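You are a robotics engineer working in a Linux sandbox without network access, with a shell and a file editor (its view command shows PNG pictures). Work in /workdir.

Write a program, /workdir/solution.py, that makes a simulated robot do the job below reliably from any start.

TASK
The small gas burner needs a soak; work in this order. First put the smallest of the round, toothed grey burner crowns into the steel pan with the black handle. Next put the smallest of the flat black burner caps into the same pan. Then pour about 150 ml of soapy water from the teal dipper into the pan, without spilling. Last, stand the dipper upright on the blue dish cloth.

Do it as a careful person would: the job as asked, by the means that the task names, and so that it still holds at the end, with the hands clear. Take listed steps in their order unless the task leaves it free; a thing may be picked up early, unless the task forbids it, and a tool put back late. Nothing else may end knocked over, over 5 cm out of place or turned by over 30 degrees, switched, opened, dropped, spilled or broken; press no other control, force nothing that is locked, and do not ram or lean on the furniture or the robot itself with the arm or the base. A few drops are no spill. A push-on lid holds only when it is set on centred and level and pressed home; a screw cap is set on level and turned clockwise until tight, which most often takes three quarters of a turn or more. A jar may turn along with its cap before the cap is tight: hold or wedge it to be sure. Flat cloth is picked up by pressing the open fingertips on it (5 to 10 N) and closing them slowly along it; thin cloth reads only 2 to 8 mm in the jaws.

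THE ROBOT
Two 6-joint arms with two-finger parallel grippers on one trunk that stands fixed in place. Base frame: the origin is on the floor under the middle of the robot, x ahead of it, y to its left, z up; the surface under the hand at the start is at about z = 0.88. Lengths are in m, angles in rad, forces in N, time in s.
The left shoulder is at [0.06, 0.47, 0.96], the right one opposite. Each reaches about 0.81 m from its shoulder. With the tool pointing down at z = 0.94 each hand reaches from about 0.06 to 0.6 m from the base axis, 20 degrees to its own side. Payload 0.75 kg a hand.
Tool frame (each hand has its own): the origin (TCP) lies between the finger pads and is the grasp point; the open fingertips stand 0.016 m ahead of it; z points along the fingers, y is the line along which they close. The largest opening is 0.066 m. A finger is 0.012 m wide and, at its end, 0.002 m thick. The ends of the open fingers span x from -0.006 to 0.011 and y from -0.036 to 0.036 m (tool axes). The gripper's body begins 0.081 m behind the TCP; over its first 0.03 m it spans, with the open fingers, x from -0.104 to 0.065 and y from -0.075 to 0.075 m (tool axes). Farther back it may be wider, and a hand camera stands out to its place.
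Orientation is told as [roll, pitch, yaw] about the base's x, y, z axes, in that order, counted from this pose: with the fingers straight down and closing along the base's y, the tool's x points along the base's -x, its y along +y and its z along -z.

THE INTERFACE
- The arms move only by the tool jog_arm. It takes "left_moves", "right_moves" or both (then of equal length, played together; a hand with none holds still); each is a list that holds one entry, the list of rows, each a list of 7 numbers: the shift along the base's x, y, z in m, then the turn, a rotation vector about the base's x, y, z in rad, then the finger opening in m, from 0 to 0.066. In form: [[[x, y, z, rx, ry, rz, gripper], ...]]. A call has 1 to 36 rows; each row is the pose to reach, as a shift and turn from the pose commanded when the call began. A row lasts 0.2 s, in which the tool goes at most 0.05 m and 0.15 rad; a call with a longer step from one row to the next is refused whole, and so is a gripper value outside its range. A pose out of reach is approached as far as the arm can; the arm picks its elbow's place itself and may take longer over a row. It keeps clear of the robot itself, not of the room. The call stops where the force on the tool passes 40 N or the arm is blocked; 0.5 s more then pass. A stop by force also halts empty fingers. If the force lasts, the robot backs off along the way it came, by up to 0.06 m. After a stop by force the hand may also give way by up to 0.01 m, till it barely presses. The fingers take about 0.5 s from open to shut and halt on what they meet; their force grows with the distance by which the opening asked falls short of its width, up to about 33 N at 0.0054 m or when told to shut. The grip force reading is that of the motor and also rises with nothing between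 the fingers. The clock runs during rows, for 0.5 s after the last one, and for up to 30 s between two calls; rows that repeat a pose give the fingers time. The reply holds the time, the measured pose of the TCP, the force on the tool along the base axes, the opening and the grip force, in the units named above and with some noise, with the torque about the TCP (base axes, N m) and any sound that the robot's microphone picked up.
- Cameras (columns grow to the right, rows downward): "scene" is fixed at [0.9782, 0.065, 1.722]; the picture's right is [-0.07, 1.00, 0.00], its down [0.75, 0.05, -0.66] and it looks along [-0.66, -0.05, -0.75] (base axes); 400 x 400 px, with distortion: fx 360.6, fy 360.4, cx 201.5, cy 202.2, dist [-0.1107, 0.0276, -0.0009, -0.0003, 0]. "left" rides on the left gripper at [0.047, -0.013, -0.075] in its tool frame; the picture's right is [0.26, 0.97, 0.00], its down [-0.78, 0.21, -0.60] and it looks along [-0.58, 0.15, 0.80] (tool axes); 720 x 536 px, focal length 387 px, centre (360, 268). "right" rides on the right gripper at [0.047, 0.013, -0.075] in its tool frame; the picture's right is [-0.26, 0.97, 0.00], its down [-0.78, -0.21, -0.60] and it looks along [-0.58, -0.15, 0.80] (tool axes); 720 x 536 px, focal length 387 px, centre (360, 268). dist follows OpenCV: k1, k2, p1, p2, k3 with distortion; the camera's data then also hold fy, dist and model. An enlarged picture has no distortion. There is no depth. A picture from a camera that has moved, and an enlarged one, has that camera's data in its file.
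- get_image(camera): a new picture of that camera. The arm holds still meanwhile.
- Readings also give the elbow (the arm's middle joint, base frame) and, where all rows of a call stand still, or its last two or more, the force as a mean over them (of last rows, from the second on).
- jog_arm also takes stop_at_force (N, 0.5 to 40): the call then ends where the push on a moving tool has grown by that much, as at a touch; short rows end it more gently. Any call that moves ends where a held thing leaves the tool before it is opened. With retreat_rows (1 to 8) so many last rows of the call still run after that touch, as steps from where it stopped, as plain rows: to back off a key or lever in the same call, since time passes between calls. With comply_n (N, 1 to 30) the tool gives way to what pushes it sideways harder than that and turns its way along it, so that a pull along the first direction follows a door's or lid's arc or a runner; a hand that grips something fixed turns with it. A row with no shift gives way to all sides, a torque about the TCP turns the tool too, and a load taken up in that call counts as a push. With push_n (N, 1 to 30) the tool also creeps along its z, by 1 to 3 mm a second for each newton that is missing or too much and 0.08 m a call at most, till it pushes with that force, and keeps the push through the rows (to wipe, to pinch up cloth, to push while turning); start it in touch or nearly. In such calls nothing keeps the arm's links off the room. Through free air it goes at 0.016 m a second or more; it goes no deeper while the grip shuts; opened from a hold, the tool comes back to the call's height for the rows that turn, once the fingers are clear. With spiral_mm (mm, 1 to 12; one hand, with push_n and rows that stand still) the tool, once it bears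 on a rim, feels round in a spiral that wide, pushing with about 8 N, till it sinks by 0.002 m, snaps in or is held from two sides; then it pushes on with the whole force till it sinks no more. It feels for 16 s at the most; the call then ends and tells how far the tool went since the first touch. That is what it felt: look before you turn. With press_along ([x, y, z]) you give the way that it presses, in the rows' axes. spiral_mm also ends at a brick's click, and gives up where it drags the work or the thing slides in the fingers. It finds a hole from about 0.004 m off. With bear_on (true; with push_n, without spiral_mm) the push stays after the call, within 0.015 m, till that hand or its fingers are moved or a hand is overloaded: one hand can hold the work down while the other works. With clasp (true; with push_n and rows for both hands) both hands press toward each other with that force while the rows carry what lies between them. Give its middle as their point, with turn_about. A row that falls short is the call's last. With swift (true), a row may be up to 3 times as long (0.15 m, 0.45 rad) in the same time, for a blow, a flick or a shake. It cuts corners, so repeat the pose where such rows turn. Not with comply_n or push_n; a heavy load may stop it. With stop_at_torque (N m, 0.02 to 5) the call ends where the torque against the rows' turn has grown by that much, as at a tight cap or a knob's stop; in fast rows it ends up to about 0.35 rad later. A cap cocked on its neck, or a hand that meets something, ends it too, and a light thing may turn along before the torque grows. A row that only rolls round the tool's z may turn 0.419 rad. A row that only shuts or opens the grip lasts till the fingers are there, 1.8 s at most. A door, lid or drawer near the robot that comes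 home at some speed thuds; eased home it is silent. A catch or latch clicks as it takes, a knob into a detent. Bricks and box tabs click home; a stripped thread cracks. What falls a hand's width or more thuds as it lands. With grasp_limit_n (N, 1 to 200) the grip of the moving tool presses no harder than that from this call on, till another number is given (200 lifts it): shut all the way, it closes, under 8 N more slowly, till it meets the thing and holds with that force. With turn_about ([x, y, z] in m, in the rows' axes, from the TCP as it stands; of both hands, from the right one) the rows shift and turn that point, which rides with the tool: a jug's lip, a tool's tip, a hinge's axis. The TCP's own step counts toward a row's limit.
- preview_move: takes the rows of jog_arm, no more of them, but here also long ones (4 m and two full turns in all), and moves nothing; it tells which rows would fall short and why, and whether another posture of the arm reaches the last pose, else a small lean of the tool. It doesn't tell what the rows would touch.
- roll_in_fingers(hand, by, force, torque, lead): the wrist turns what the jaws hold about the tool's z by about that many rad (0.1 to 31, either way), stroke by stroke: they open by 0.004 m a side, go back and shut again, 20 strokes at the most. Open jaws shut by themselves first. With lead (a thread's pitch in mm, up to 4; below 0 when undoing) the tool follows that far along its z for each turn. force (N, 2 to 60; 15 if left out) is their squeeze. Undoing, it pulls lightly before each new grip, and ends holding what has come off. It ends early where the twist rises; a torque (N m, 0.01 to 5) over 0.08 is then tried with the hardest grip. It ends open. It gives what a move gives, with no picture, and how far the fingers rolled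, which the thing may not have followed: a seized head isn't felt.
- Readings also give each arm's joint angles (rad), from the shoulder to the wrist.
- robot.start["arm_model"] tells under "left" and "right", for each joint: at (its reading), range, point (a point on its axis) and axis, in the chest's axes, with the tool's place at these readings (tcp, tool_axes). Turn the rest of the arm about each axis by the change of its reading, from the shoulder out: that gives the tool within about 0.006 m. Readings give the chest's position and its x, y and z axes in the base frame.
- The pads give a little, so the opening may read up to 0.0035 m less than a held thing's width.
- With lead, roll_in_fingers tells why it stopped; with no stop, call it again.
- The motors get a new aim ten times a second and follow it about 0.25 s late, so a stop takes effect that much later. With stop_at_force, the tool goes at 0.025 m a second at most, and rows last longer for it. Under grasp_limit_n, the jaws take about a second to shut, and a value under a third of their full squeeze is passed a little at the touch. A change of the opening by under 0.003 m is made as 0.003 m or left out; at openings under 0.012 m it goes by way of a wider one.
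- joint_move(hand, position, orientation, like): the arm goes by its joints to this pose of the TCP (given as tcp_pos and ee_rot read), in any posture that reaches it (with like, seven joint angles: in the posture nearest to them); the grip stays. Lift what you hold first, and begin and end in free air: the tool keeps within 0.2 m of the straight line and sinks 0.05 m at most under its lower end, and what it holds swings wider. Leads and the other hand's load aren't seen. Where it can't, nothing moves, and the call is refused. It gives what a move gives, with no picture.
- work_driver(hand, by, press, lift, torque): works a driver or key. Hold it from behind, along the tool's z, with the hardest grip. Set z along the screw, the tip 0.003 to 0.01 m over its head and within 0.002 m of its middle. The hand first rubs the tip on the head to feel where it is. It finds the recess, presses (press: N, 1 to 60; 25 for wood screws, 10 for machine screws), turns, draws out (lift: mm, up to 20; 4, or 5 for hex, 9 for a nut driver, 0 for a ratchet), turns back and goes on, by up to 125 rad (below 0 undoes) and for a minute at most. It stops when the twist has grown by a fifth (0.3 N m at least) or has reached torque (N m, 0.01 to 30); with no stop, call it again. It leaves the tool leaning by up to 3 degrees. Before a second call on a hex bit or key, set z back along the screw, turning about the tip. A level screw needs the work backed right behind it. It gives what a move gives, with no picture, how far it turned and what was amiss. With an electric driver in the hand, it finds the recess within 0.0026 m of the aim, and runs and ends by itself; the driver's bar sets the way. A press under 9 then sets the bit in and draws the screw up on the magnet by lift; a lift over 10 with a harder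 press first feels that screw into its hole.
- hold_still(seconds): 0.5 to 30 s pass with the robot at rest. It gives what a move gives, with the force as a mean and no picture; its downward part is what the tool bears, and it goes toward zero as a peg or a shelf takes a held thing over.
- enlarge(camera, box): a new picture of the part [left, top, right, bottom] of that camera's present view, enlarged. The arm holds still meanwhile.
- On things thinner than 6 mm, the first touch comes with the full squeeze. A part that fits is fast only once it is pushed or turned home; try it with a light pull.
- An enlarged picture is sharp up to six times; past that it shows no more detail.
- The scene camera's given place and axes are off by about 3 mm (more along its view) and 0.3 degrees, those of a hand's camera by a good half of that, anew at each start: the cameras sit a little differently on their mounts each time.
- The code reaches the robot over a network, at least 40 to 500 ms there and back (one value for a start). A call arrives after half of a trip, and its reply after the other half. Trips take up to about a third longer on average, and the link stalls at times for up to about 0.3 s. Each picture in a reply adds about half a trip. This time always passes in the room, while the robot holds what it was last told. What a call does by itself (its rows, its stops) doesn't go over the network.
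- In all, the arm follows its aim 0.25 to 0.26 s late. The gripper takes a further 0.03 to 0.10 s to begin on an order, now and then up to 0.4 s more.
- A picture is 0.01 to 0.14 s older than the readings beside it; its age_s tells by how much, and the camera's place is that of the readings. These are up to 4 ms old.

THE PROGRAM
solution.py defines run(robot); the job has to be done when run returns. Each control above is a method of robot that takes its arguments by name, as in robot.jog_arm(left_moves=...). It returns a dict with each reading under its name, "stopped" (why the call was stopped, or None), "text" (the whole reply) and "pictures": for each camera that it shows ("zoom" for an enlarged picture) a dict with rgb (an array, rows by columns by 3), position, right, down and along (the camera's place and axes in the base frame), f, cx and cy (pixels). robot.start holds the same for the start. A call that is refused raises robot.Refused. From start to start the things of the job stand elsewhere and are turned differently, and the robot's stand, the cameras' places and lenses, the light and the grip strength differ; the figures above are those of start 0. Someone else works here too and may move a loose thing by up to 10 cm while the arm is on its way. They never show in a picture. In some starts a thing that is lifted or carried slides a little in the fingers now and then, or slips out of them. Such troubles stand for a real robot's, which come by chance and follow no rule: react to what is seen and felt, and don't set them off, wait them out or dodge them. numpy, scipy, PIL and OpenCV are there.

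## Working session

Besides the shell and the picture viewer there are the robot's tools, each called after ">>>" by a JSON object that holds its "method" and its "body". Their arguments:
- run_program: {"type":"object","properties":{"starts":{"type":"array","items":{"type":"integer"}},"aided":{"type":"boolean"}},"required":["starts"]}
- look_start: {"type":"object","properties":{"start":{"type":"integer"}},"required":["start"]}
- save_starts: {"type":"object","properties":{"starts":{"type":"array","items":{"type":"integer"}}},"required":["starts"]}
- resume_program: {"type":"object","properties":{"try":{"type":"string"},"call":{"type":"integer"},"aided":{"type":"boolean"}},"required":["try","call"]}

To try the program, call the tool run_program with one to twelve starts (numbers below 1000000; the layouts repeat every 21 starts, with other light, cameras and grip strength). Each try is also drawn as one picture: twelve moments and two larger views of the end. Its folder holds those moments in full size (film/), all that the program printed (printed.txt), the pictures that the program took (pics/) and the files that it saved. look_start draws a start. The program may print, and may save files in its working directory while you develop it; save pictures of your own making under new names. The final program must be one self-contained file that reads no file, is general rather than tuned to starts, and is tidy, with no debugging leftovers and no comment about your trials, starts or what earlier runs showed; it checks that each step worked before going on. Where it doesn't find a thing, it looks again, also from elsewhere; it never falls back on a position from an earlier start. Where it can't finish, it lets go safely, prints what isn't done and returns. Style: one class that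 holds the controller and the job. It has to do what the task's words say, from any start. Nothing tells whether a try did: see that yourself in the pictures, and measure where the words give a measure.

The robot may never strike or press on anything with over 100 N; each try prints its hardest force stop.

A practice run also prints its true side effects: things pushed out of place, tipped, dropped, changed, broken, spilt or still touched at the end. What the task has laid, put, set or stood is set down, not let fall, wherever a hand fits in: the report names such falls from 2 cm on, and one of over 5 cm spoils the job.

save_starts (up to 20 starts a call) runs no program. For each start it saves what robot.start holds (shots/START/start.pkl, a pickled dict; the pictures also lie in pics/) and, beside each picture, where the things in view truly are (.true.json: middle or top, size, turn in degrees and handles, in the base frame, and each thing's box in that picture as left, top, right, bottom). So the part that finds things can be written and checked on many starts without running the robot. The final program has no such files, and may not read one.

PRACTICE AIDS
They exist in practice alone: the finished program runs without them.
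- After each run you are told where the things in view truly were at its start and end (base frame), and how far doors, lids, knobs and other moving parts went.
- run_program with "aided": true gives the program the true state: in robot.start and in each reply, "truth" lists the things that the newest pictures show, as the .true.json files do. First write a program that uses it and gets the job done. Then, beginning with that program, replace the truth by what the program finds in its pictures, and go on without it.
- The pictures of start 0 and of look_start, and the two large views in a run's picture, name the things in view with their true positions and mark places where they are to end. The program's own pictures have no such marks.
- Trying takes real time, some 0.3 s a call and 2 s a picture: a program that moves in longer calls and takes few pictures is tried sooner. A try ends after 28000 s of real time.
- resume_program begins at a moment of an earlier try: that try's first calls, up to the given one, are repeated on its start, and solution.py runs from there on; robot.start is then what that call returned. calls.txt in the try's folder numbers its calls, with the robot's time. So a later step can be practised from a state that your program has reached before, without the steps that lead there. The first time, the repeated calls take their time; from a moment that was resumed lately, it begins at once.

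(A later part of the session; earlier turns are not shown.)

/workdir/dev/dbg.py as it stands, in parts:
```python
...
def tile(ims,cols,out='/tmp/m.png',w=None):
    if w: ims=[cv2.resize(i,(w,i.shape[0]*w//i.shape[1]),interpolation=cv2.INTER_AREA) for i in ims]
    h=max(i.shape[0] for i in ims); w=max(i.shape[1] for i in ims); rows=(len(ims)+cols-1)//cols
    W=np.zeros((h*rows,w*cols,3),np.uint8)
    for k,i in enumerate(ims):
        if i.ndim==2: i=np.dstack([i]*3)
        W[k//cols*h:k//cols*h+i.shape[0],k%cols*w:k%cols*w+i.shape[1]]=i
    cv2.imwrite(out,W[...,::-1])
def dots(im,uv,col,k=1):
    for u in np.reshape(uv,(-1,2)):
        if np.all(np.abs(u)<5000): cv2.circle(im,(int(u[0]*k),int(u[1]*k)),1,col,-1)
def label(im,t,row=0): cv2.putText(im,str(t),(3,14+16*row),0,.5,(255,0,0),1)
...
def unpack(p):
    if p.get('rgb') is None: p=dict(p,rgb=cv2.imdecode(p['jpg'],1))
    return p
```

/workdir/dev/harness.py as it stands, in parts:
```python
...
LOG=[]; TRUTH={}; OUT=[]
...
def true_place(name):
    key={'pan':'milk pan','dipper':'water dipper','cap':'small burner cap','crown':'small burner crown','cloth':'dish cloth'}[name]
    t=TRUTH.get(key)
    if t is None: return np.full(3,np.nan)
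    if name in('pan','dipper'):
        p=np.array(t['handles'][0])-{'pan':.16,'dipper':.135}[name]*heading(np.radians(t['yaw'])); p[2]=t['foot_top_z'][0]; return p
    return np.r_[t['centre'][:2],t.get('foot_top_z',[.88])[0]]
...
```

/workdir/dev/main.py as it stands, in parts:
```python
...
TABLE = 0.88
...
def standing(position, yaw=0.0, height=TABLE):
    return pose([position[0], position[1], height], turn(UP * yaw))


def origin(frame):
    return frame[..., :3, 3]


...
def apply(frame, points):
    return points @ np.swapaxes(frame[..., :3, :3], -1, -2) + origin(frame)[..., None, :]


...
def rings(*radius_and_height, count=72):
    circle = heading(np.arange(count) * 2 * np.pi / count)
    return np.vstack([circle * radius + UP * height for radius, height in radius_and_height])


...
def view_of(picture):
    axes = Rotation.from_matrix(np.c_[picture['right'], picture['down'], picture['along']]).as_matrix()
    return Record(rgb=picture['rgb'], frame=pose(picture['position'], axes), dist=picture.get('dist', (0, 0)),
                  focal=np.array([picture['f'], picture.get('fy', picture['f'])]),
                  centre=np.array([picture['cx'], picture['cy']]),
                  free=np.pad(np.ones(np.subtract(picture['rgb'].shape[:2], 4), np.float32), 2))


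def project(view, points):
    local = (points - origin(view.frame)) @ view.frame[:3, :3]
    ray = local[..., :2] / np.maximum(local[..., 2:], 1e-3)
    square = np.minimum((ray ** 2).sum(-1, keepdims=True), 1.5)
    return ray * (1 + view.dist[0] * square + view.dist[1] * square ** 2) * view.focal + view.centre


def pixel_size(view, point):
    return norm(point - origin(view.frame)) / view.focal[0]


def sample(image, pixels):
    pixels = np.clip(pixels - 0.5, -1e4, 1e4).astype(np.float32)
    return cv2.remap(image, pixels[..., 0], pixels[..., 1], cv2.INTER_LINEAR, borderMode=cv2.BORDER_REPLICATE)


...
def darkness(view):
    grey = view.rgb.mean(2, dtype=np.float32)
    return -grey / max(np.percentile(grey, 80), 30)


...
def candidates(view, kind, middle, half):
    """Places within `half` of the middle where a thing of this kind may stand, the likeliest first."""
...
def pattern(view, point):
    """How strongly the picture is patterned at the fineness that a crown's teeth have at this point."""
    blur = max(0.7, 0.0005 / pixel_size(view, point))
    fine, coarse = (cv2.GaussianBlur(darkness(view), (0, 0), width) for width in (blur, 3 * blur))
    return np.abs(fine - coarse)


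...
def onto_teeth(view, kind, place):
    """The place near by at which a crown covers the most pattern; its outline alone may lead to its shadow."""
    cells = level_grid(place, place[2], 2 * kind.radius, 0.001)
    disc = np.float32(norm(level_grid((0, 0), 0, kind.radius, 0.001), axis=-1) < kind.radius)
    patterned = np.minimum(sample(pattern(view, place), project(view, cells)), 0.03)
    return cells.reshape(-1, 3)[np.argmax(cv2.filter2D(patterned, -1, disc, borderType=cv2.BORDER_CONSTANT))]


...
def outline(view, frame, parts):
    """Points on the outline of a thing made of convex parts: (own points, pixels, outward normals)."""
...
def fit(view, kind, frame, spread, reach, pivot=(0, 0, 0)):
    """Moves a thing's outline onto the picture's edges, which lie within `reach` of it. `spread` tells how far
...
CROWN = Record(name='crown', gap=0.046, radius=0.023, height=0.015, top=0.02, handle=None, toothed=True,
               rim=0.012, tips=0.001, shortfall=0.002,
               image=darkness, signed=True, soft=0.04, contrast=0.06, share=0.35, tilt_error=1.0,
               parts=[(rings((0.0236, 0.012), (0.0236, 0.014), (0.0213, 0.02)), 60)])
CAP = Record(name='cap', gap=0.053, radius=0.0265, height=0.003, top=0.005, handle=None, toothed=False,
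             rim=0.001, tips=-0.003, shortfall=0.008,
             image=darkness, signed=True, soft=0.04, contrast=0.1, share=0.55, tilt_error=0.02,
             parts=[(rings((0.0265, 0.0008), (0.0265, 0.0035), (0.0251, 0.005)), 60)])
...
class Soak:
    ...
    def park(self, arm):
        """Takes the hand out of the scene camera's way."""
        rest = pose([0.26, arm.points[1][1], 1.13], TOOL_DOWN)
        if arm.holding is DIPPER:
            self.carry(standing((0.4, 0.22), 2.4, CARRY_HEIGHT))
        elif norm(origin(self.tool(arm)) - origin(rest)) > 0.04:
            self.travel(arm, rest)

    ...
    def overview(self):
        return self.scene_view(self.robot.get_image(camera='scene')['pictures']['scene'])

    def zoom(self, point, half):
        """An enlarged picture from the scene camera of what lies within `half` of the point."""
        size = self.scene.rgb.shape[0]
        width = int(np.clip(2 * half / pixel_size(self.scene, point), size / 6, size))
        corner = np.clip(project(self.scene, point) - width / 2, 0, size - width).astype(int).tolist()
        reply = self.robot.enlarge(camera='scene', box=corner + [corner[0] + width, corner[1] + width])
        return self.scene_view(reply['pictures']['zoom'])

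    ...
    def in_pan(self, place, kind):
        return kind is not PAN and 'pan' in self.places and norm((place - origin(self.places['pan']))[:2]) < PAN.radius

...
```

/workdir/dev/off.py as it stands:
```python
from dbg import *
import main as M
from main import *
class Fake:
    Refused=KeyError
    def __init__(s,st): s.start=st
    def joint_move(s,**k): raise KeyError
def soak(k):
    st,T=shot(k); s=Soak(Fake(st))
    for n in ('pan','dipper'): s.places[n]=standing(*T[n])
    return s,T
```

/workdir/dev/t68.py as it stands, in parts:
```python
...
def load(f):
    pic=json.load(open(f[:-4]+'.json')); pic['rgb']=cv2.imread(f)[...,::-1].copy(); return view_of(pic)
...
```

View /workdir/runs/050_start233/film.png

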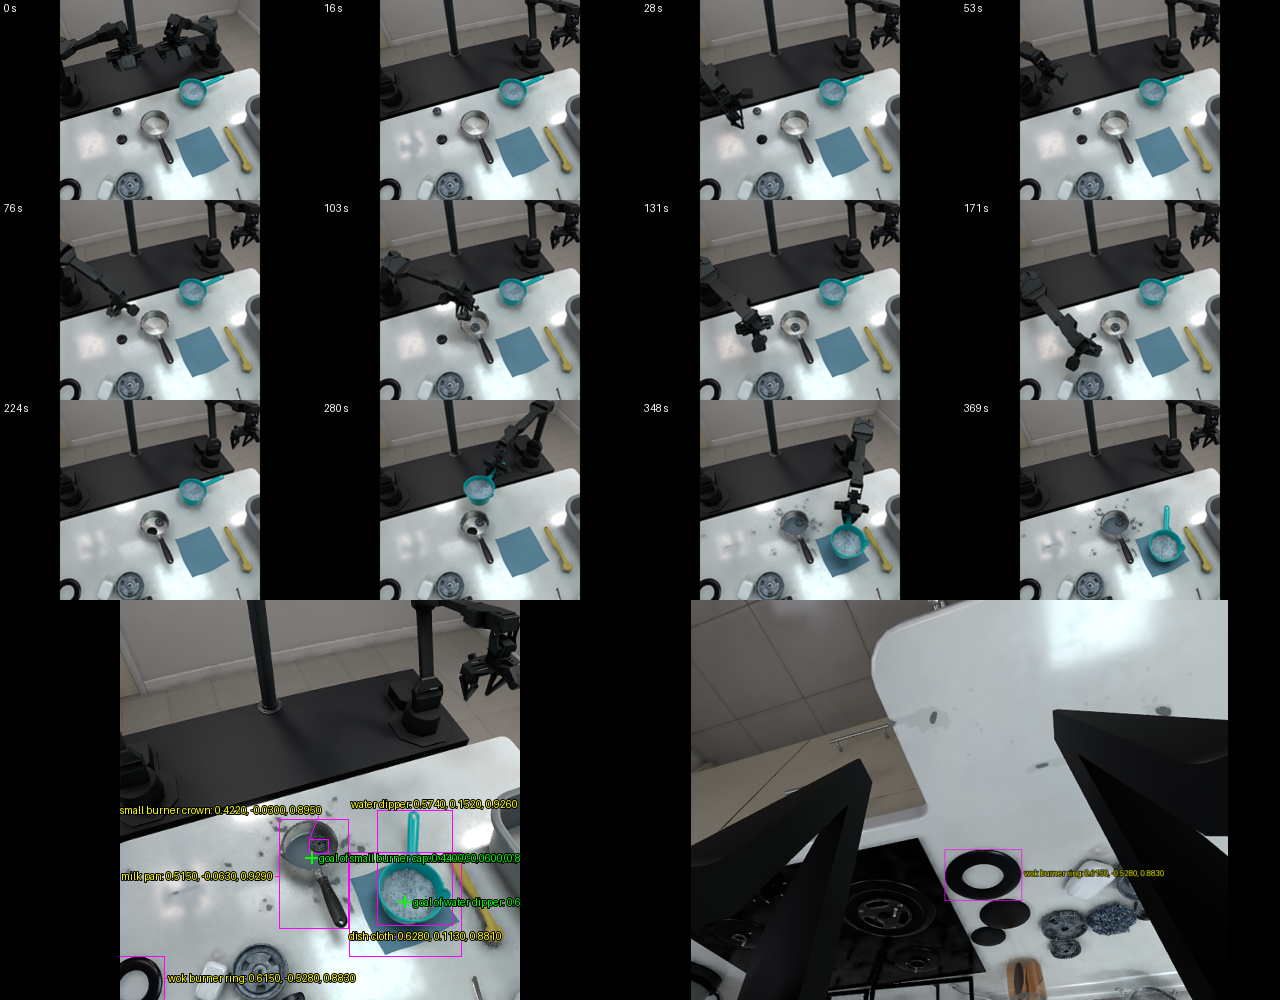

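View /tmp/a.png

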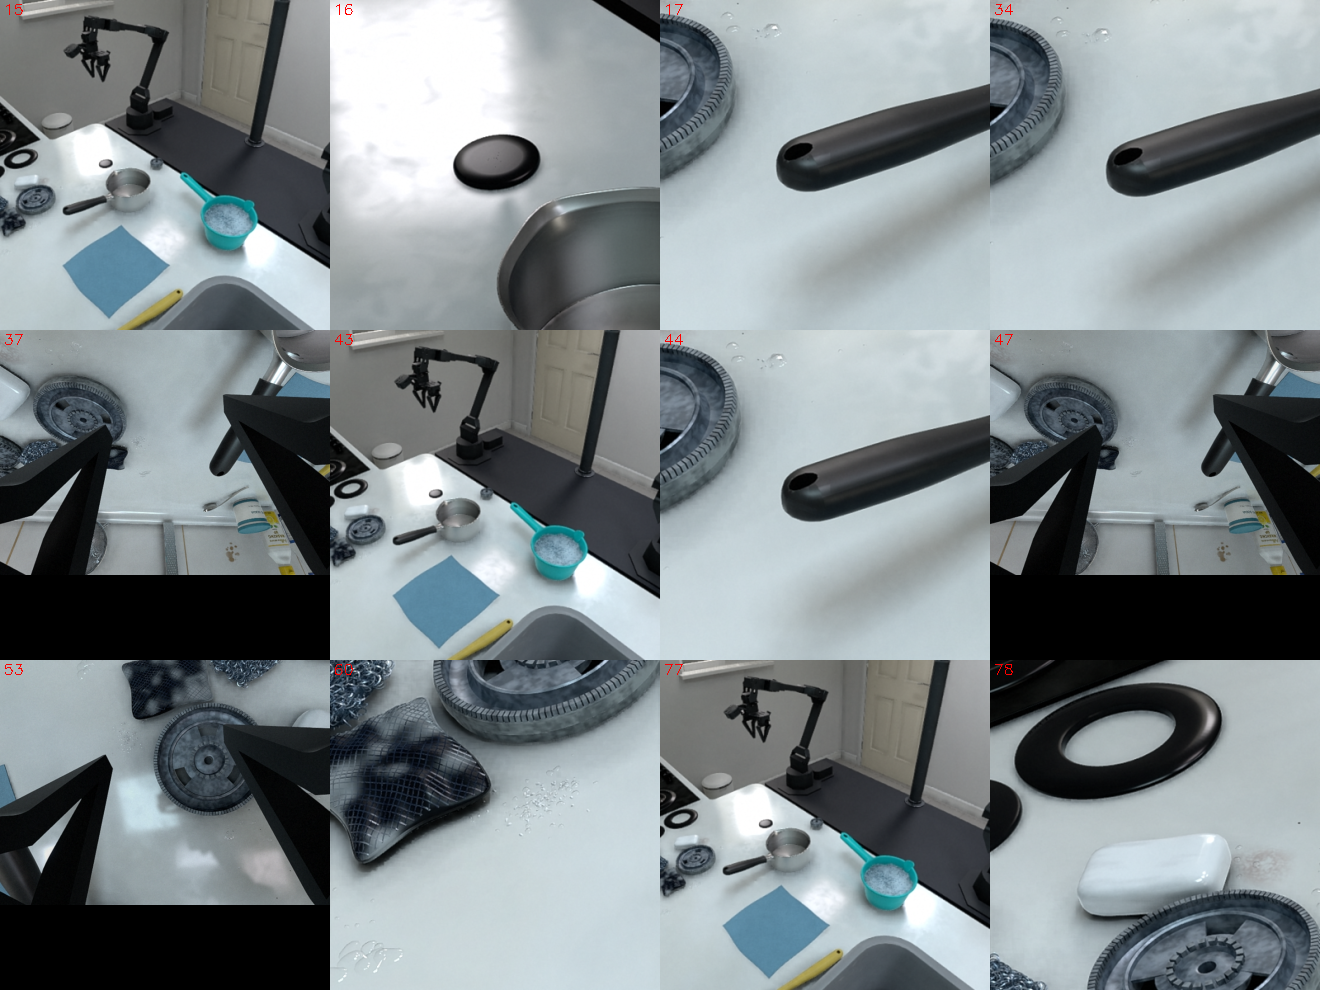

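```bash
cd /workdir/dev; cat dbg.py; cat ../runs/050_start234/pics/016_zoom.json; head -c 1500 ../runs/050_start234/calls.txt; cat t69.py | head -50
```

```text
import pickle,glob,json,sys
sys.path.insert(0,'/workdir/dev')
import numpy as np,cv2
np.set_printoptions(precision=4,suppress=True,linewidth=180)
def logs(pat):
    for f in sorted(glob.glob(f'/workdir/runs/{pat}/log.pkl')): yield f.split('/')[-2],pickle.load(open(f,'rb'))
def tile(ims,cols,out='/tmp/m.png',w=None):
    if w: ims=[cv2.resize(i,(w,i.shape[0]*w//i.shape[1]),interpolation=cv2.INTER_AREA) for i in ims]
    h=max(i.shape[0] for i in ims); w=max(i.shape[1] for i in ims); rows=(len(ims)+cols-1)//cols
    W=np.zeros((h*rows,w*cols,3),np.uint8)
    for k,i in enumerate(ims):
        if i.ndim==2: i=np.dstack([i]*3)
        W[k//cols*h:k//cols*h+i.shape[0],k%cols*w:k%cols*w+i.shape[1]]=i
    cv2.imwrite(out,W[...,::-1])
def dots(im,uv,col,k=1):
    for u in np.reshape(uv,(-1,2)):
        if np.all(np.abs(u)<5000): cv2.circle(im,(int(u[0]*k),int(u[1]*k)),1,col,-1)
def label(im,t,row=0): cv2.putText(im,str(t),(3,14+16*row),0,.5,(255,0,0),1)
def hd(a): return np.array([np.cos(a),np.sin(a),0])
def true_things(truth):
    T={t['name']:t for t in truth}; o={}
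    for n,k,d in [('milk pan','pan',.16),('water dipper','dipper',.135)]:
        if n in T:
            t=T[n]; y=np.radians(t['yaw']); P=np.array(t['handles'][0])-d*hd(y); P[2]=.88; o[k]=(P,y)
    for n,k in [('small burner cap','cap'),('small burner crown','crown'),('dish cloth','cloth')]:
        if n in T: P=np.array(T[n]['centre']); P[2]=.88; o[k]=(P,0.)
    return o
def shot(s):
    st=pickle.load(open(f'/workdir/shots/{s}/start.pkl','rb'))
    return st,true_things(json.load(open(f'/workdir/shots/{s}/pics/000_scene.true.json'))['things'])
def unpack(p):
    if p.get('rgb') is None: p=dict(p,rgb=cv2.imdecode(p['jpg'],1))
    return p
{"position": [0.8318, 0.5224, 1.5475], "right": [-0.7275, 0.6861, 0.0], "down": [0.4208, 0.4462, -0.7898], "along": [-0.5419, -0.5746, -0.6134], "f": 2136.9, "cx": 641.9, "cy": 218.9, "age_s": 0.116}1 1.3 s joint_move
2 2.2 s joint_move
3 8.6 s jog_arm
4 13.4 s jog_arm
5 13.5 s get_image
6 13.8 s enlarge
7 14.1 s enlarge
8 14.4 s enlarge
9 14.6 s enlarge
10 14.9 s get_image
11 15.2 s enlarge
12 15.5 s get_image
13 15.7 s enlarge
14 15.9 s get_image
15 16.2 s enlarge
16 16.5 s enlarge
17 16.7 s get_image
18 20.3 s jog_arm
19 20.4 s get_image
20 26.2 s jog_arm
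21 26.3 s get_image
22 32.0 s jog_arm
23 37.4 s jog_arm
24 37.5 s get_image
25 43.8 s jog_arm
26 43.9 s get_image
27 45.8 s jog_arm
28 45.9 s enlarge
29 46.2 s enlarge
30 49.8 s jog_arm
31 49.9 s get_image
32 56.8 s jog_arm
33 58.4 s jog_arm
34 58.5 s enlarge
35 58.8 s enlarge
36 59.1 s get_image
37 59.3 s enlarge
38 65.7 s jog_arm
39 65.8 s get_image
40 72.5 s jog_arm
41 78.5 s jog_arm
42 79.9 s jog_arm
43 80.0 s get_image
44 87.5 s jog_arm
45 94.3 s jog_arm
46 96.0 s jog_arm
47 96.1 s enlarge
48 96.3 s enlarge
49 103.6 s jog_arm
50 103.7 s get_image
51 111.5 s jog_arm
52 113.1 s jog_arm
53 113.2 s enlarge
54 113.5 s enlarge
55 120.3 s jog_arm
56 120.4 s get_image
57 127.8 s jog_arm
58 129.4 s jog_arm
59 129.5 s enlarge
60 129.8 s enlarge
61 129.9 s get_image
62 130.1 s enlarge
63 130.4 s enlarge
64 137.6 s jog_arm
65 137.7 s get_image
66 145.4 s jog_arm
67 147.0 s jog_arm
68 147.1 s enlarge
69 147.4 s enlarge
70 154.7 s jog_arm
71 154.8 s get_image
72 162.5 s jog_arm
73 164.1 s jog_arm
74 164.2 s enlarge
75 164.5 s enlarge
76 171.8 s jog_arm
77 171.9 s get_image
78 179.6 s jog_arm
79 181.2 s jog_arm
80 181.3 s enlafrom t68 import *
def two(a):
    k,f=a; v=load(f); s,T=soak(k%21); r=s.see_cloth(v)
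    return k,r,(s.cloth-T['cloth'][0])[:2] if s.cloth is not None else np.full(2,np.nan)
if __name__=='__main__':
    with Pool(2) as p: R=p.map(two,list(scenes().items()))
    R.sort(key=lambda r:r[1])
    for r in R[:14]: print(r[0],round(r[1],2),(r[2]*1e3).round())
    E=np.array([r[2] for r in R if r[1]>.7])*1e3; print(len(E),E.mean(0),E.std(0),np.abs(E).max(0))
    # the wok ring and the true pan under the steel test, in real zooms and hand views
    s,T=soak(212%21); s.places.clear(); s.decoys=[]
    for n,name in ((28,'zoom'),(48,'zoom'),(45,'right'),(88,'right')):
        v=load(f'/workdir/runs/047_start212/pics/{n:03d}_{name}.png')
        print(n,s.spot(v,PAN,np.array([.58,-.47,TABLE]),.12,(0.01,0.01,1e-6,1e-6,1e-6,0.05) if name=='zoom' else (.01,.01,.004,.02,.02,.05)))
    st=[np.median(sample(darkness(v),project(v,apply(P,rings((.055,.071))))[None])) for f,v,P in pickle.load(open('/tmp/inpan.pkl','rb'))]
    print('hand views',np.percentile(st,[0,50,95,100]))
    st=[]
    for d in sorted(sum([glob.glob(f'/workdir/runs/{p}_*') for p in ('029','030','035','036')],[])):
        L=pickle.load(open(d+'/log.pkl','rb'))
        for F in pickle.load(open(d+'/fits.pkl','rb')):
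            if F[1]=='pan' and F[5]>.48 and 'zoom' in L[F[0]][2]['pictures']:
                v=view_of(unpack(L[F[0]][2]['pictures']['zoom'])); v.frame=F[2]
                st.append((np.median(sample(darkness(v),project(v,apply(F[4],rings((.055,.071))))[None])),d[-12:],F[0]))
    st.sort(); print(len(st),st[len(st)//2],st[-6:])
```

```bash
cd /workdir/dev; cat t68.py; ls ../runs/050_start234 ../runs/037_start160 | grep -v pics; ls ../runs | wc -l; nproc; ls ../shots | wc -l; cat ed.py
```

```text
from off import *
import glob,os,json
from multiprocessing import Pool
def scenes():
    S={}
    for f in sorted(glob.glob('/workdir/runs/*/pics/000_scene.png')):
        if f.split('/')[3][:3] not in ('033','034','039','040','041','042','043'): S.setdefault(int(f.split('/')[3].split('start')[1]),f)
    for f in glob.glob('/workdir/shots/*/pics/000_scene.png'): S[int(f.split('/')[3])]=f
    return S
def load(f):
    pic=json.load(open(f[:-4]+'.json')); pic['rgb']=cv2.imread(f)[...,::-1].copy(); return view_of(pic)
def fakezoom(v,point,half):
    size=400; w=int(np.clip(2*half/pixel_size(v,point),size/6,size)); c=np.clip(project(v,point)-w/2,0,size-w).astype(int); k=size/w
    z=Record(**vars(v)); z.rgb=cv2.resize(v.rgb[c[1]:c[1]+w,c[0]:c[0]+w],(size,size),interpolation=cv2.INTER_CUBIC)
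    z.focal=v.focal*k; z.centre=(v.centre-c)*k; return z
def one(a):
    k,f=a; v=load(f); s,T=soak(k%21); s.places.clear(); out=[]
    P=[p for p in candidates(v,PAN,np.array([.5,0,TABLE]),.6) if .17<p[0]<.75][:8]
    for i,p in enumerate(P):
        z=fakezoom(v,np.r_[p[:2],TABLE+.036],.228)
        fr=s.spot(z,PAN,p,PAN.radius,(0.01,0.01,1e-6,1e-6,1e-6,0.05))
        if fr is None: continue
        band=-sample(darkness(z),project(z,apply(fr,rings((.055,.071))))[None])
        sh=fit(z,PAN,fr,(0.01,0.01,1e-6,1e-6,1e-6,0.05),.002)[1]
        out.append((k,i,norm((origin(fr)-T['pan'][0])[:2]),origin(fr)[:2],sh,handle_direction(z,PAN,origin(fr))[1],np.percentile(band,[25,50,75])))
    return k,out
if __name__=='__main__':
    with Pool(2) as p: R=p.map(one,list(scenes().items()))
    good=[o for k,out in R for o in out if o[2]<.02]; bad=[o for k,out in R for o in out if o[2]>=.02]
    print('missed',[k for k,out in R if not any(o[2]<.02 for o in out)])
    print('rank',np.bincount([min(o[1] for o in out if o[2]<.02) for k,out in R if any(o[2]<.02 for o in out)]))
    print('true',np.percentile([[o[4],o[5],*o[6]] for o in good],[0,2,10,50,100],axis=0).round(2))
    print(len(bad))
    for o in bad[:70]: print(o[0],o[1],o[3].round(2),f'{o[4]:.2f} {o[5]:.2f}',o[6].round(2))
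../runs/037_start160:
calls.txt
film
film.png
printed.txt
solution.py

../runs/050_start234:
calls.txt
film
film.png
printed.txt
solution.py
236
2
41
def edit(*pairs,path='/workdir/dev/main.py'):
    s=open(path).read()
    for a,b in pairs:
        assert s.count(a)==1,(s.count(a),a)
        s=s.replace(a,b)
    open(path,'w').write(s)
def swap(start,end,new,path='/workdir/dev/main.py'):
    s=open(path).read(); assert s.count(start)==1,(s.count(start),start)
    a=s.index(start); b=s.index(end,a+1)
    open(path,'w').write(s[:a]+new+s[b:])
```

```bash
cd /workdir/dev; cat > t70.py <<'E'
from t68 import *
def parked():
    S={}
    for d in sorted(glob.glob('/workdir/runs/*_start*')):
        if d.split('/')[3][:3] not in ('029','030','035','036','037','045','047','050'): continue
        f=sorted(glob.glob(d+'/pics/*_scene.png'))
        if len(f)>1: S[int(d.split('start')[1])]=f[1]
    return S
def one(a):
    k,f=a; v=load(f); s,T=soak(k%21); out=[]
    for kind in (CROWN,CAP):
        P=[p for p in candidates(v,kind,np.array([.5,0,TABLE]),.6) if .17<p[0]<.75 and not s.in_pan(p,kind)]
        d=[norm((p-T[kind.name][0])[:2]) for p in P[:30]]
        out.append((int(np.argmin(d)),round(min(d),3)))
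    return k,out
if __name__=='__main__':
    with Pool(2) as p: R=p.map(one,list(parked().items()))
    print(len(R))
    for j in (0,1):
        print(np.bincount([o[j][0] for k,o in R]), [(k,o[j]) for k,o in R if o[j][0]>1 or o[j][1]>.02])
E
python t70.py
```

```text
96
[24 63  9] [(108, (2, np.float64(0.013))), (119, (2, np.float64(0.011))), (134, (2, np.float64(0.007))), (136, (2, np.float64(0.002))), (140, (2, np.float64(0.005))), (150, (2, np.float64(0.007))), (203, (2, np.float64(0.017))), (224, (2, np.float64(0.007))), (234, (2, np.float64(0.024)))]
[94  2] []
```

```bash
cd /workdir/dev; cat > exp9.py <<'E'

def experiment(s):
    s.park(s.left); s.park(s.right)
    view=s.overview()
    places=[p for p in candidates(view,CROWN,np.array([.5,0,TABLE]),.6) if .17<p[0]<.75][:10]
    for p in places:
        v=s.zoom(np.r_[p[:2],TABLE+.01],.06); STATE.append((len(LOG)-1,'cand',p,true_place('crown'),true_place('cap')))
E
cat main.py harness.py exp9.py > ../solution.py; cp main.py main_050.py
```

```text
(no output)
```

>>> {"method": "run_program", "body": {"starts": [234,108,119,134,136,140,150,203,224,212,216,228], "aided": true}}

```text
start 234: the program ran to its end; ended at 15 s after 15 calls; force stops 0; side effects: none; picture: runs/051_start234/film.png
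truly, at the start (base frame, m): small burner crown middle [0.26, -0.129, 0.89], turned -133.0 degrees; milk pan middle [0.515, -0.064, 0.929], turned 0.0 degrees; small burner cap middle [0.392, -0.267, 0.882], turned -164.0 degrees; water dipper middle [0.322, 0.182, 0.925], turned -99.0 degrees; dish cloth middle [0.628, 0.113, 0.881], its own corners [[0.521, 0.209, 0.881], [0.529, 0.013, 0.881], [0.728, 0.02, 0.881], [0.72, 0.217, 0.881]], 100% lying open
truly, at the end (base frame, m): small burner crown middle [0.26, -0.129, 0.89], turned -133.0 degrees; milk pan middle [0.515, -0.064, 0.929], turned 0.0 degrees; small burner cap middle [0.392, -0.267, 0.882], turned -164.0 degrees; water dipper middle [0.322, 0.182, 0.925], turned -99.0 degrees; dish cloth middle [0.628, 0.113, 0.881], its own corners [[0.521, 0.209, 0.881], [0.529, 0.013, 0.881], [0.728, 0.02, 0.881], [0.72, 0.217, 0.881]], 100% lying open; wok burner ring middle [0.615, -0.528, 0.883], turned -90.0 degrees; top drawer middle [0.467, 0.375, 0.756], slid to 0.0 (shut 0.0, open 0.475)
truly, parts that move: top drawer slides from 0 (shut) to 475 (open) mm: 0 at the start, 0 to 0 on the way, 0 at the end

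start 108: the program ran to its end; ended at 12 s after 15 calls; force stops 0; side effects: none; picture: runs/051_start108/film.png
truly, at the start (base frame, m): small burner crown middle [0.26, -0.129, 0.89], turned -133.0 degrees; milk pan middle [0.515, -0.063, 0.929], turned 0.0 degrees; small burner cap middle [0.392, -0.267, 0.882], turned -164.0 degrees; water dipper middle [0.322, 0.182, 0.925], turned -98.0 degrees; dish cloth middle [0.628, 0.113, 0.881], its own corners [[0.521, 0.21, 0.881], [0.529, 0.013, 0.881], [0.728, 0.02, 0.881], [0.72, 0.217, 0.881]], 100% lying open; washing up bowl middle [0.685, 0.505, 0.955], turned 0.0 degrees
truly, at the end (base frame, m): small burner crown middle [0.26, -0.129, 0.89], turned -133.0 degrees; milk pan middle [0.515, -0.063, 0.929], turned 0.0 degrees; small burner cap middle [0.392, -0.267, 0.882], turned -164.0 degrees; water dipper middle [0.322, 0.182, 0.925], turned -98.0 degrees; dish cloth middle [0.628, 0.113, 0.881], its own corners [[0.521, 0.21, 0.881], [0.529, 0.013, 0.881], [0.728, 0.02, 0.881], [0.72, 0.217, 0.881]], 100% lying open; wok burner ring middle [0.615, -0.528, 0.883], turned -90.0 degrees

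start 119: the program ran to its end; ended at 15 s after 15 calls; force stops 0; side effects: none; picture: runs/051_start119/film.png
truly, at the start (base frame, m): small burner crown middle [0.266, -0.103, 0.89], turned 168.0 degrees; milk pan middle [0.515, -0.064, 0.929], turned 0.0 degrees; small burner cap middle [0.414, -0.257, 0.882], turned -132.0 degrees; water dipper middle [0.346, 0.332, 0.925], turned 77.0 degrees; dish cloth middle [0.628, 0.113, 0.881], its own corners [[0.521, 0.209, 0.881], [0.529, 0.013, 0.881], [0.728, 0.02, 0.881], [0.72, 0.217, 0.881]], 100% lying open
truly, at the end (base frame, m): small burner crown middle [0.266, -0.103, 0.89], turned 168.0 degrees; milk pan middle [0.515, -0.064, 0.929], turned 0.0 degrees; small burner cap middle [0.414, -0.257, 0.882], turned -132.0 degrees; water dipper middle [0.346, 0.332, 0.925], turned 77.0 degrees; dish cloth middle [0.628, 0.113, 0.881], its own corners [[0.521, 0.209, 0.881], [0.529, 0.013, 0.881], [0.728, 0.02, 0.881], [0.72, 0.217, 0.881]], 100% lying open; wok burner ring middle [0.615, -0.528, 0.883], turned -90.0 degrees; top drawer middle [0.467, 0.375, 0.756], slid to 0.0 (shut 0.0, open 0.475)
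truly, parts that move: top drawer slides from 0 (shut) to 475 (open) mm: 0 at the start, 0 to 0 on the way, 0 at the end

start 134: the program ran to its end; ended at 15 s after 15 calls; force stops 0; side effects: none; picture: runs/051_start134/film.png
truly, at the start (base frame, m): small burner crown middle [0.444, -0.205, 0.89], turned -164.0 degrees; milk pan middle [0.515, -0.064, 0.929], turned 0.0 degrees; small burner cap middle [0.489, -0.292, 0.882], turned 93.0 degrees; water dipper middle [0.383, 0.244, 0.925], turned 110.0 degrees; dish cloth middle [0.628, 0.113, 0.881], its own corners [[0.521, 0.209, 0.881], [0.529, 0.013, 0.881], [0.728, 0.02, 0.881], [0.72, 0.217, 0.881]], 100% lying open
truly, at the end (base frame, m): small burner crown middle [0.444, -0.205, 0.89], turned -164.0 degrees; milk pan middle [0.515, -0.064, 0.929], turned 0.0 degrees; small burner cap middle [0.489, -0.292, 0.882], turned 93.0 degrees; water dipper middle [0.383, 0.244, 0.925], turned 110.0 degrees; dish cloth middle [0.628, 0.113, 0.881], its own corners [[0.521, 0.209, 0.881], [0.529, 0.013, 0.881], [0.728, 0.02, 0.881], [0.72, 0.217, 0.881]], 100% lying open; top drawer middle [0.467, 0.375, 0.756], slid to 0.0 (shut 0.0, open 0.475); wok burner ring middle [0.615, -0.528, 0.883], turned -90.0 degrees
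truly, parts that move: top drawer slides from 0 (shut) to 475 (open) mm: 0 at the start, 0 to 0 on the way, 0 at the end

start 136: the program ran to its end; ended at 15 s after 15 calls; force stops 0; side effects: none; picture: runs/051_start136/film.png
truly, at the start (base frame, m): small burner crown middle [0.321, -0.123, 0.89], turned -122.0 degrees; milk pan middle [0.515, -0.063, 0.929], turned 0.0 degrees; small burner cap middle [0.334, -0.273, 0.882], turned -5.0 degrees; water dipper middle [0.333, 0.126, 0.925], turned 180.0 degrees; dish cloth middle [0.628, 0.113, 0.881], its own corners [[0.521, 0.21, 0.881], [0.529, 0.013, 0.881], [0.728, 0.02, 0.881], [0.72, 0.217, 0.881]], 100% lying open
truly, at the end (base frame, m): small burner crown middle [0.321, -0.123, 0.89], turned -122.0 degrees; milk pan middle [0.515, -0.063, 0.929], turned 0.0 degrees; small burner cap middle [0.334, -0.273, 0.882], turned -5.0 degrees; water dipper middle [0.333, 0.126, 0.925], turned 180.0 degrees; dish cloth middle [0.628, 0.113, 0.881], its own corners [[0.521, 0.21, 0.881], [0.529, 0.013, 0.881], [0.728, 0.02, 0.881], [0.72, 0.217, 0.881]], 100% lying open; top drawer middle [0.467, 0.375, 0.756], slid to 0.0 (shut 0.0, open 0.475); wok burner ring middle [0.615, -0.528, 0.883], turned -90.0 degrees
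truly, parts that move: top drawer slides from 0 (shut) to 475 (open) mm: 0 at the start, 0 to 0 on the way, 0 at the end

start 140: the program ran to its end; ended at 14 s after 15 calls; force stops 0; side effects: none; picture: runs/051_start140/film.png
truly, at the start (base frame, m): small burner crown middle [0.266, -0.103, 0.89], turned 168.0 degrees; milk pan middle [0.515, -0.063, 0.929], turned 0.0 degrees; small burner cap middle [0.414, -0.257, 0.882], turned -132.0 degrees; water dipper middle [0.346, 0.332, 0.925], turned 77.0 degrees; dish cloth middle [0.628, 0.113, 0.881], its own corners [[0.521, 0.21, 0.881], [0.529, 0.013, 0.881], [0.728, 0.02, 0.881], [0.72, 0.217, 0.881]], 100% lying open
truly, at the end (base frame, m): small burner crown middle [0.266, -0.103, 0.89], turned 168.0 degrees; milk pan middle [0.515, -0.063, 0.929], turned 0.0 degrees; small burner cap middle [0.414, -0.257, 0.882], turned -132.0 degrees; water dipper middle [0.346, 0.332, 0.925], turned 77.0 degrees; dish cloth middle [0.628, 0.113, 0.881], its own corners [[0.521, 0.21, 0.881], [0.529, 0.013, 0.881], [0.728, 0.02, 0.881], [0.72, 0.217, 0.881]], 100% lying open; wok burner ring middle [0.615, -0.528, 0.883], turned -90.0 degrees; top drawer middle [0.467, 0.375, 0.756], slid to 0.0 (shut 0.0, open 0.475)
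truly, parts that move: top drawer slides from 0 (shut) to 475 (open) mm: 0 at the start, 0 to 0 on the way, 0 at the end

start 150: the program ran to its end; ended at 15 s after 15 calls; force stops 0; side effects: none; picture: runs/051_start150/film.png
truly, at the start (base frame, m): small burner crown middle [0.26, -0.129, 0.89], turned -133.0 degrees; milk pan middle [0.515, -0.064, 0.929], turned 0.0 degrees; small burner cap middle [0.392, -0.267, 0.882], turned -164.0 degrees; water dipper middle [0.322, 0.182, 0.925], turned -99.0 degrees; dish cloth middle [0.628, 0.113, 0.881], its own corners [[0.521, 0.209, 0.881], [0.529, 0.013, 0.881], [0.728, 0.02, 0.881], [0.72, 0.217, 0.881]], 100% lying open
truly, at the end (base frame, m): small burner crown middle [0.26, -0.129, 0.89], turned -133.0 degrees; milk pan middle [0.515, -0.064, 0.929], turned 0.0 degrees; small burner cap middle [0.392, -0.267, 0.882], turned -164.0 degrees; water dipper middle [0.322, 0.182, 0.925], turned -99.0 degrees; dish cloth middle [0.628, 0.113, 0.881], its own corners [[0.521, 0.209, 0.881], [0.529, 0.013, 0.881], [0.728, 0.02, 0.881], [0.72, 0.217, 0.881]], 100% lying open; wok burner ring middle [0.615, -0.528, 0.883], turned -90.0 degrees; top drawer middle [0.467, 0.375, 0.756], slid to 0.0 (shut 0.0, open 0.475)
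truly, parts that move: top drawer slides from 0 (shut) to 475 (open) mm: 0 at the start, 0 to 0 on the way, 0 at the end

start 203: the program ran to its end; ended at 23 s after 15 calls; force stops 0; side effects: none; picture: runs/051_start203/film.png
truly, at the start (base frame, m): small burner crown middle [0.266, -0.103, 0.89], turned 168.0 degrees; milk pan middle [0.515, -0.064, 0.929], turned 0.0 degrees; small burner cap middle [0.414, -0.257, 0.882], turned -132.0 degrees; water dipper middle [0.346, 0.332, 0.925], turned 77.0 degrees; dish cloth middle [0.628, 0.113, 0.881], its own corners [[0.521, 0.209, 0.881], [0.529, 0.013, 0.881], [0.728, 0.02, 0.881], [0.72, 0.217, 0.881]], 100% lying open
truly, at the end (base frame, m): small burner crown middle [0.266, -0.103, 0.89], turned 168.0 degrees; milk pan middle [0.515, -0.064, 0.929], turned 0.0 degrees; small burner cap middle [0.414, -0.257, 0.882], turned -132.0 degrees; water dipper middle [0.346, 0.332, 0.925], turned 77.0 degrees; dish cloth middle [0.628, 0.113, 0.881], its own corners [[0.521, 0.209, 0.881], [0.529, 0.013, 0.881], [0.728, 0.02, 0.881], [0.72, 0.217, 0.881]], 100% lying open; wok burner ring middle [0.615, -0.528, 0.883], turned -90.0 degrees; top drawer middle [0.467, 0.375, 0.756], slid to 0.0 (shut 0.0, open 0.475)
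truly, parts that move: top drawer slides from 0 (shut) to 475 (open) mm: 0 at the start, 0 to 0 on the way, 0 at the end

start 224: the program ran to its end; ended at 19 s after 15 calls; force stops 0; side effects: none; picture: runs/051_start224/film.png
truly, at the start (base frame, m): small burner crown middle [0.266, -0.103, 0.89], turned 168.0 degrees; milk pan middle [0.515, -0.063, 0.929], turned 0.0 degrees; small burner cap middle [0.414, -0.257, 0.882], turned -132.0 degrees; water dipper middle [0.346, 0.332, 0.925], turned 77.0 degrees; dish cloth middle [0.628, 0.113, 0.881], its own corners [[0.521, 0.21, 0.881], [0.529, 0.013, 0.881], [0.728, 0.02, 0.881], [0.72, 0.217, 0.881]], 100% lying open
truly, at the end (base frame, m): small burner crown middle [0.266, -0.103, 0.89], turned 168.0 degrees; milk pan middle [0.515, -0.063, 0.929], turned 0.0 degrees; small burner cap middle [0.414, -0.257, 0.882], turned -132.0 degrees; water dipper middle [0.346, 0.332, 0.925], turned 77.0 degrees; dish cloth middle [0.628, 0.113, 0.881], its own corners [[0.521, 0.21, 0.881], [0.529, 0.013, 0.881], [0.728, 0.02, 0.881], [0.72, 0.217, 0.881]], 100% lying open; wok burner ring middle [0.615, -0.528, 0.883], turned -90.0 degrees; top drawer middle [0.467, 0.375, 0.756], slid to 0.0 (shut 0.0, open 0.475)
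truly, parts that move: top drawer slides from 0 (shut) to 475 (open) mm: 0 at the start, 0 to 0 on the way, 0 at the end

start 212: the program ran to its end; ended at 10 s after 15 calls; force stops 0; side effects: none; picture: runs/051_start212/film.png
truly, at the start (base frame, m): small burner crown middle [0.28, -0.223, 0.89], turned -93.0 degrees; milk pan middle [0.515, -0.064, 0.929], turned 0.0 degrees; small burner cap middle [0.443, -0.236, 0.882], turned 179.0 degrees; water dipper middle [0.322, 0.261, 0.925], turned 97.0 degrees; dish cloth middle [0.628, 0.113, 0.881], its own corners [[0.521, 0.209, 0.881], [0.529, 0.013, 0.881], [0.728, 0.02, 0.881], [0.72, 0.217, 0.881]], 100% lying open; washing up bowl middle [0.685, 0.505, 0.955], turned 0.0 degrees
truly, at the end (base frame, m): small burner crown middle [0.28, -0.223, 0.89], turned -93.0 degrees; milk pan middle [0.515, -0.064, 0.929], turned 0.0 degrees; small burner cap middle [0.443, -0.236, 0.882], turned 179.0 degrees; water dipper middle [0.322, 0.261, 0.925], turned 97.0 degrees; dish cloth middle [0.628, 0.113, 0.881], its own corners [[0.521, 0.209, 0.881], [0.529, 0.013, 0.881], [0.728, 0.02, 0.881], [0.72, 0.217, 0.881]], 100% lying open; top drawer middle [0.467, 0.375, 0.756], slid to 0.0 (shut 0.0, open 0.475); wok burner ring middle [0.615, -0.528, 0.883], turned -90.0 degrees
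truly, parts that move: top drawer slides from 0 (shut) to 475 (open) mm: 0 at the start, 0 to 0 on the way, 0 at the end

start 216: the program ran to its end; ended at 9 s after 15 calls; force stops 0; side effects: none; picture: runs/051_start216/film.png
truly, at the start (base frame, m): small burner crown middle [0.343, -0.082, 0.89], turned -143.0 degrees; milk pan middle [0.515, 0.037, 0.929], turned 0.0 degrees; small burner cap middle [0.479, -0.231, 0.882], turned 126.0 degrees; water dipper middle [0.347, 0.298, 0.925], turned -11.0 degrees; dish cloth middle [0.628, 0.213, 0.881], its own corners [[0.521, 0.31, 0.881], [0.529, 0.113, 0.881], [0.728, 0.12, 0.881], [0.72, 0.317, 0.881]], 100% lying open; wok burner ring middle [0.615, -0.428, 0.883], turned -90.0 degrees
truly, at the end (base frame, m): small burner crown middle [0.343, -0.082, 0.89], turned -143.0 degrees; milk pan middle [0.515, 0.037, 0.929], turned 0.0 degrees; small burner cap middle [0.479, -0.231, 0.882], turned 126.0 degrees; water dipper middle [0.347, 0.298, 0.925], turned -11.0 degrees; dish cloth middle [0.628, 0.213, 0.881], its own corners [[0.521, 0.31, 0.881], [0.529, 0.113, 0.881], [0.728, 0.12, 0.881], [0.72, 0.317, 0.881]], 100% lying open; top drawer middle [0.467, 0.475, 0.756], slid to 0.0 (shut 0.0, open 0.475); wok burner ring middle [0.615, -0.428, 0.883], turned -90.0 degrees
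truly, parts that move: top drawer slides from 0 (shut) to 475 (open) mm: 0 at the start, 0 to 0 on the way, 0 at the end

start 228: the program ran to its end; ended at 16 s after 15 calls; force stops 0; side effects: none; picture: runs/051_start228/film.png
truly, at the start (base frame, m): small burner crown middle [0.363, -0.237, 0.89], turned 178.0 degrees; milk pan middle [0.515, -0.014, 0.929], turned 0.0 degrees; small burner cap middle [0.439, -0.207, 0.882], turned 169.0 degrees; water dipper middle [0.335, 0.309, 0.925], turned 54.0 degrees; dish cloth middle [0.628, 0.163, 0.881], its own corners [[0.521, 0.259, 0.881], [0.529, 0.063, 0.881], [0.728, 0.07, 0.881], [0.72, 0.267, 0.881]], 100% lying open
truly, at the end (base frame, m): small burner crown middle [0.363, -0.237, 0.89], turned 178.0 degrees; milk pan middle [0.515, -0.014, 0.929], turned 0.0 degrees; small burner cap middle [0.439, -0.207, 0.882], turned 169.0 degrees; water dipper middle [0.335, 0.309, 0.925], turned 54.0 degrees; dish cloth middle [0.628, 0.163, 0.881], its own corners [[0.521, 0.259, 0.881], [0.529, 0.063, 0.881], [0.728, 0.07, 0.881], [0.72, 0.267, 0.881]], 100% lying open; top drawer middle [0.467, 0.425, 0.756], slid to 0.0 (shut 0.0, open 0.475); wok burner ring middle [0.615, -0.478, 0.883], turned -90.0 degrees
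truly, parts that move: top drawer slides from 0 (shut) to 475 (open) mm: 0 at the start, 0 to 0 on the way, 0 at the end
```

```bash
cd /workdir/dev; cp main.py ../solution.py; cat > t71.py <<'E'
from t68 import *
SP=(0.01,0.01,1e-6,1e-6,1e-6,0.05)
def feats(v,kind,fr):
    g=-darkness(v); s=lambda im,P: sample(im,project(v,apply(fr,P))[None])[0]
    top=rings(*[(r,kind.top) for r in (0.004,0.008,0.012,0.015,0.018)])
    pat=s(pattern(v,origin(fr)),top); b=s(cv2.GaussianBlur(g,(0,0),max(.7,.0015/pixel_size(v,origin(fr)))),top); ar=s(g,rings((.042,0)))
    sect=pat.reshape(5,8,9).transpose(1,0,2).reshape(8,-1)
    part=np.median(s(g,rings((0.015,0.01))))
    return dict(pat=np.median(pat),pat25=np.percentile(pat,25),sect=np.median(sect,1).min(),b90=np.percentile(b,90)/np.percentile(ar,70),b10=np.percentile(b,10)/np.percentile(ar,70),free=np.percentile(ar,70)/part,f30=np.percentile(ar,30)/part,patar=np.percentile(s(pattern(v,origin(fr)),rings((.036,0),(.042,0))),50))
def allfits(v,kind,near,half,spread=SP):
    for place in candidates(v,kind,near,half)[:4]:
        p=onto_teeth(v,kind,place) if kind is CROWN else place
        fr,sh=fit(v,kind,standing(p),spread,.005)
        yield fr,sh
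def one(d):
    k=int(d.split('start')[1]); s,T=soak(k%21); L=pickle.load(open(d+'/log.pkl','rb')); out=[]
    for n,_,p,*_ in [F for F in pickle.load(open(d+'/fits.pkl','rb')) if F[1]=='cand']:
        v=view_of(unpack(L[n][2]['pictures']['zoom']))
        for fr,sh in allfits(v,CROWN,p,CROWN.radius):
            if sh>.25:
                f=feats(v,CROWN,fr); im=v.rgb.copy(); dots(im,outline(v,fr,CROWN.parts)[1],(255,0,0))
                out.append((k,n,norm((origin(fr)-T['crown'][0])[:2]),origin(fr)[:2],sh,f,cv2.resize(im,(200,200),interpolation=cv2.INTER_AREA)))
    return out
if __name__=='__main__':
    with Pool(2) as p: R=sum(p.map(one,sorted(glob.glob('/workdir/runs/051_*'))),[])
    ims=[]
    for o in sorted(R,key=lambda o:(o[2]>.015,-o[4])):
        f=o[5]
        if o[2]<.015 or f['pat']>.012 and f['free']>1.4:
            print(o[0],o[1],'T' if o[2]<.015 else 'F',o[3].round(2),f'{o[4]:.2f}',' '.join(f'{k} {x:.3f}' for k,x in f.items())); label(o[6],f'{o[0]} {o[1]} {o[4]:.2f}'); ims.append(o[6])
    tile(ims[:48],8)
E
python t71.py
```

```text
216 7 T [ 0.34 -0.09] 0.70 pat 0.054 pat25 0.034 sect 0.041 b90 0.480 b10 0.142 free 2.292 f30 2.214 patar 0.003
134 8 T [ 0.45 -0.21] 0.63 pat 0.051 pat25 0.028 sect 0.039 b90 0.513 b10 0.145 free 2.628 f30 1.634 patar 0.005
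212 7 T [ 0.29 -0.22] 0.60 pat 0.050 pat25 0.027 sect 0.041 b90 0.526 b10 0.220 free 2.324 f30 2.243 patar 0.003
136 8 T [ 0.32 -0.12] 0.58 pat 0.045 pat25 0.028 sect 0.032 b90 0.548 b10 0.237 free 2.165 f30 1.261 patar 0.006
119 8 T [ 0.27 -0.1 ] 0.52 pat 0.058 pat25 0.027 sect 0.033 b90 0.552 b10 0.198 free 2.383 f30 2.231 patar 0.005
140 8 T [ 0.27 -0.11] 0.52 pat 0.056 pat25 0.032 sect 0.047 b90 0.518 b10 0.176 free 2.561 f30 2.408 patar 0.003
150 8 T [ 0.26 -0.12] 0.50 pat 0.046 pat25 0.027 sect 0.036 b90 0.532 b10 0.228 free 2.236 f30 2.108 patar 0.004
108 8 T [ 0.25 -0.13] 0.48 pat 0.057 pat25 0.030 sect 0.044 b90 0.534 b10 0.182 free 2.375 f30 0.577 patar 0.004
203 8 T [ 0.26 -0.1 ] 0.45 pat 0.054 pat25 0.029 sect 0.033 b90 0.566 b10 0.195 free 2.368 f30 2.265 patar 0.004
234 8 T [ 0.26 -0.14] 0.38 pat 0.052 pat25 0.030 sect 0.040 b90 0.556 b10 0.208 free 2.214 f30 1.078 patar 0.005
224 8 T [ 0.26 -0.11] 0.35 pat 0.056 pat25 0.030 sect 0.031 b90 0.523 b10 0.183 free 2.476 f30 2.242 patar 0.007
228 10 F [ 0.36 -0.22] 0.72 pat 0.066 pat25 0.036 sect 0.039 b90 0.467 b10 0.195 free 2.847 f30 2.538 patar 0.006
228 7 F [ 0.36 -0.22] 0.70 pat 0.066 pat25 0.036 sect 0.035 b90 0.469 b10 0.193 free 2.859 f30 2.504 patar 0.006
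228 7 F [ 0.36 -0.22] 0.70 pat 0.066 pat25 0.036 sect 0.035 b90 0.468 b10 0.193 free 2.859 f30 2.504 patar 0.006
234 7 F [ 0.62 -0.14] 0.40 pat 0.017 pat25 0.009 sect 0.009 b90 0.520 b10 0.128 free 7.511 f30 7.017 patar 0.003
228 14 F [ 0.61 -0.39] 0.33 pat 0.015 pat25 0.005 sect 0.005 b90 0.972 b10 0.044 free 22.747 f30 2.698 patar 0.007
134 9 F [ 0.61 -0.13] 0.32 pat 0.014 pat25 0.006 sect 0.005 b90 0.420 b10 0.125 free 7.786 f30 6.562 patar 0.002
119 10 F [0.3  0.54] 0.30 pat 0.044 pat25 0.006 sect 0.002 b90 0.990 b10 0.542 free 1.726 f30 1.633 patar 0.002
134 6 F [ 0.61 -0.13] 0.28 pat 0.014 pat25 0.006 sect 0.004 b90 0.421 b10 0.124 free 7.518 f30 6.264 patar 0.002
136 7 F [ 0.62 -0.13] 0.28 pat 0.018 pat25 0.009 sect 0.009 b90 0.621 b10 0.140 free 7.931 f30 7.184 patar 0.005
150 15 F [0.27 0.04] 0.28 pat 0.021 pat25 0.004 sect 0.004 b90 0.980 b10 0.495 free 1.941 f30 1.348 patar 0.004
203 10 F [0.3  0.55] 0.28 pat 0.043 pat25 0.009 sect 0.003 b90 0.996 b10 0.558 free 1.730 f30 1.664 patar 0.002
134 9 F [ 0.61 -0.13] 0.27 pat 0.014 pat25 0.005 sect 0.005 b90 0.433 b10 0.128 free 7.769 f30 6.550 patar 0.002
150 7 F [ 0.64 -0.1 ] 0.27 pat 0.013 pat25 0.007 sect 0.008 b90 0.948 b10 0.179 free 4.669 f30 3.704 patar 0.003
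228 12 F [ 0.66 -0.13] 0.27 pat 0.042 pat25 0.025 sect 0.031 b90 0.911 b10 0.426 free 1.989 f30 0.782 patar 0.027
```

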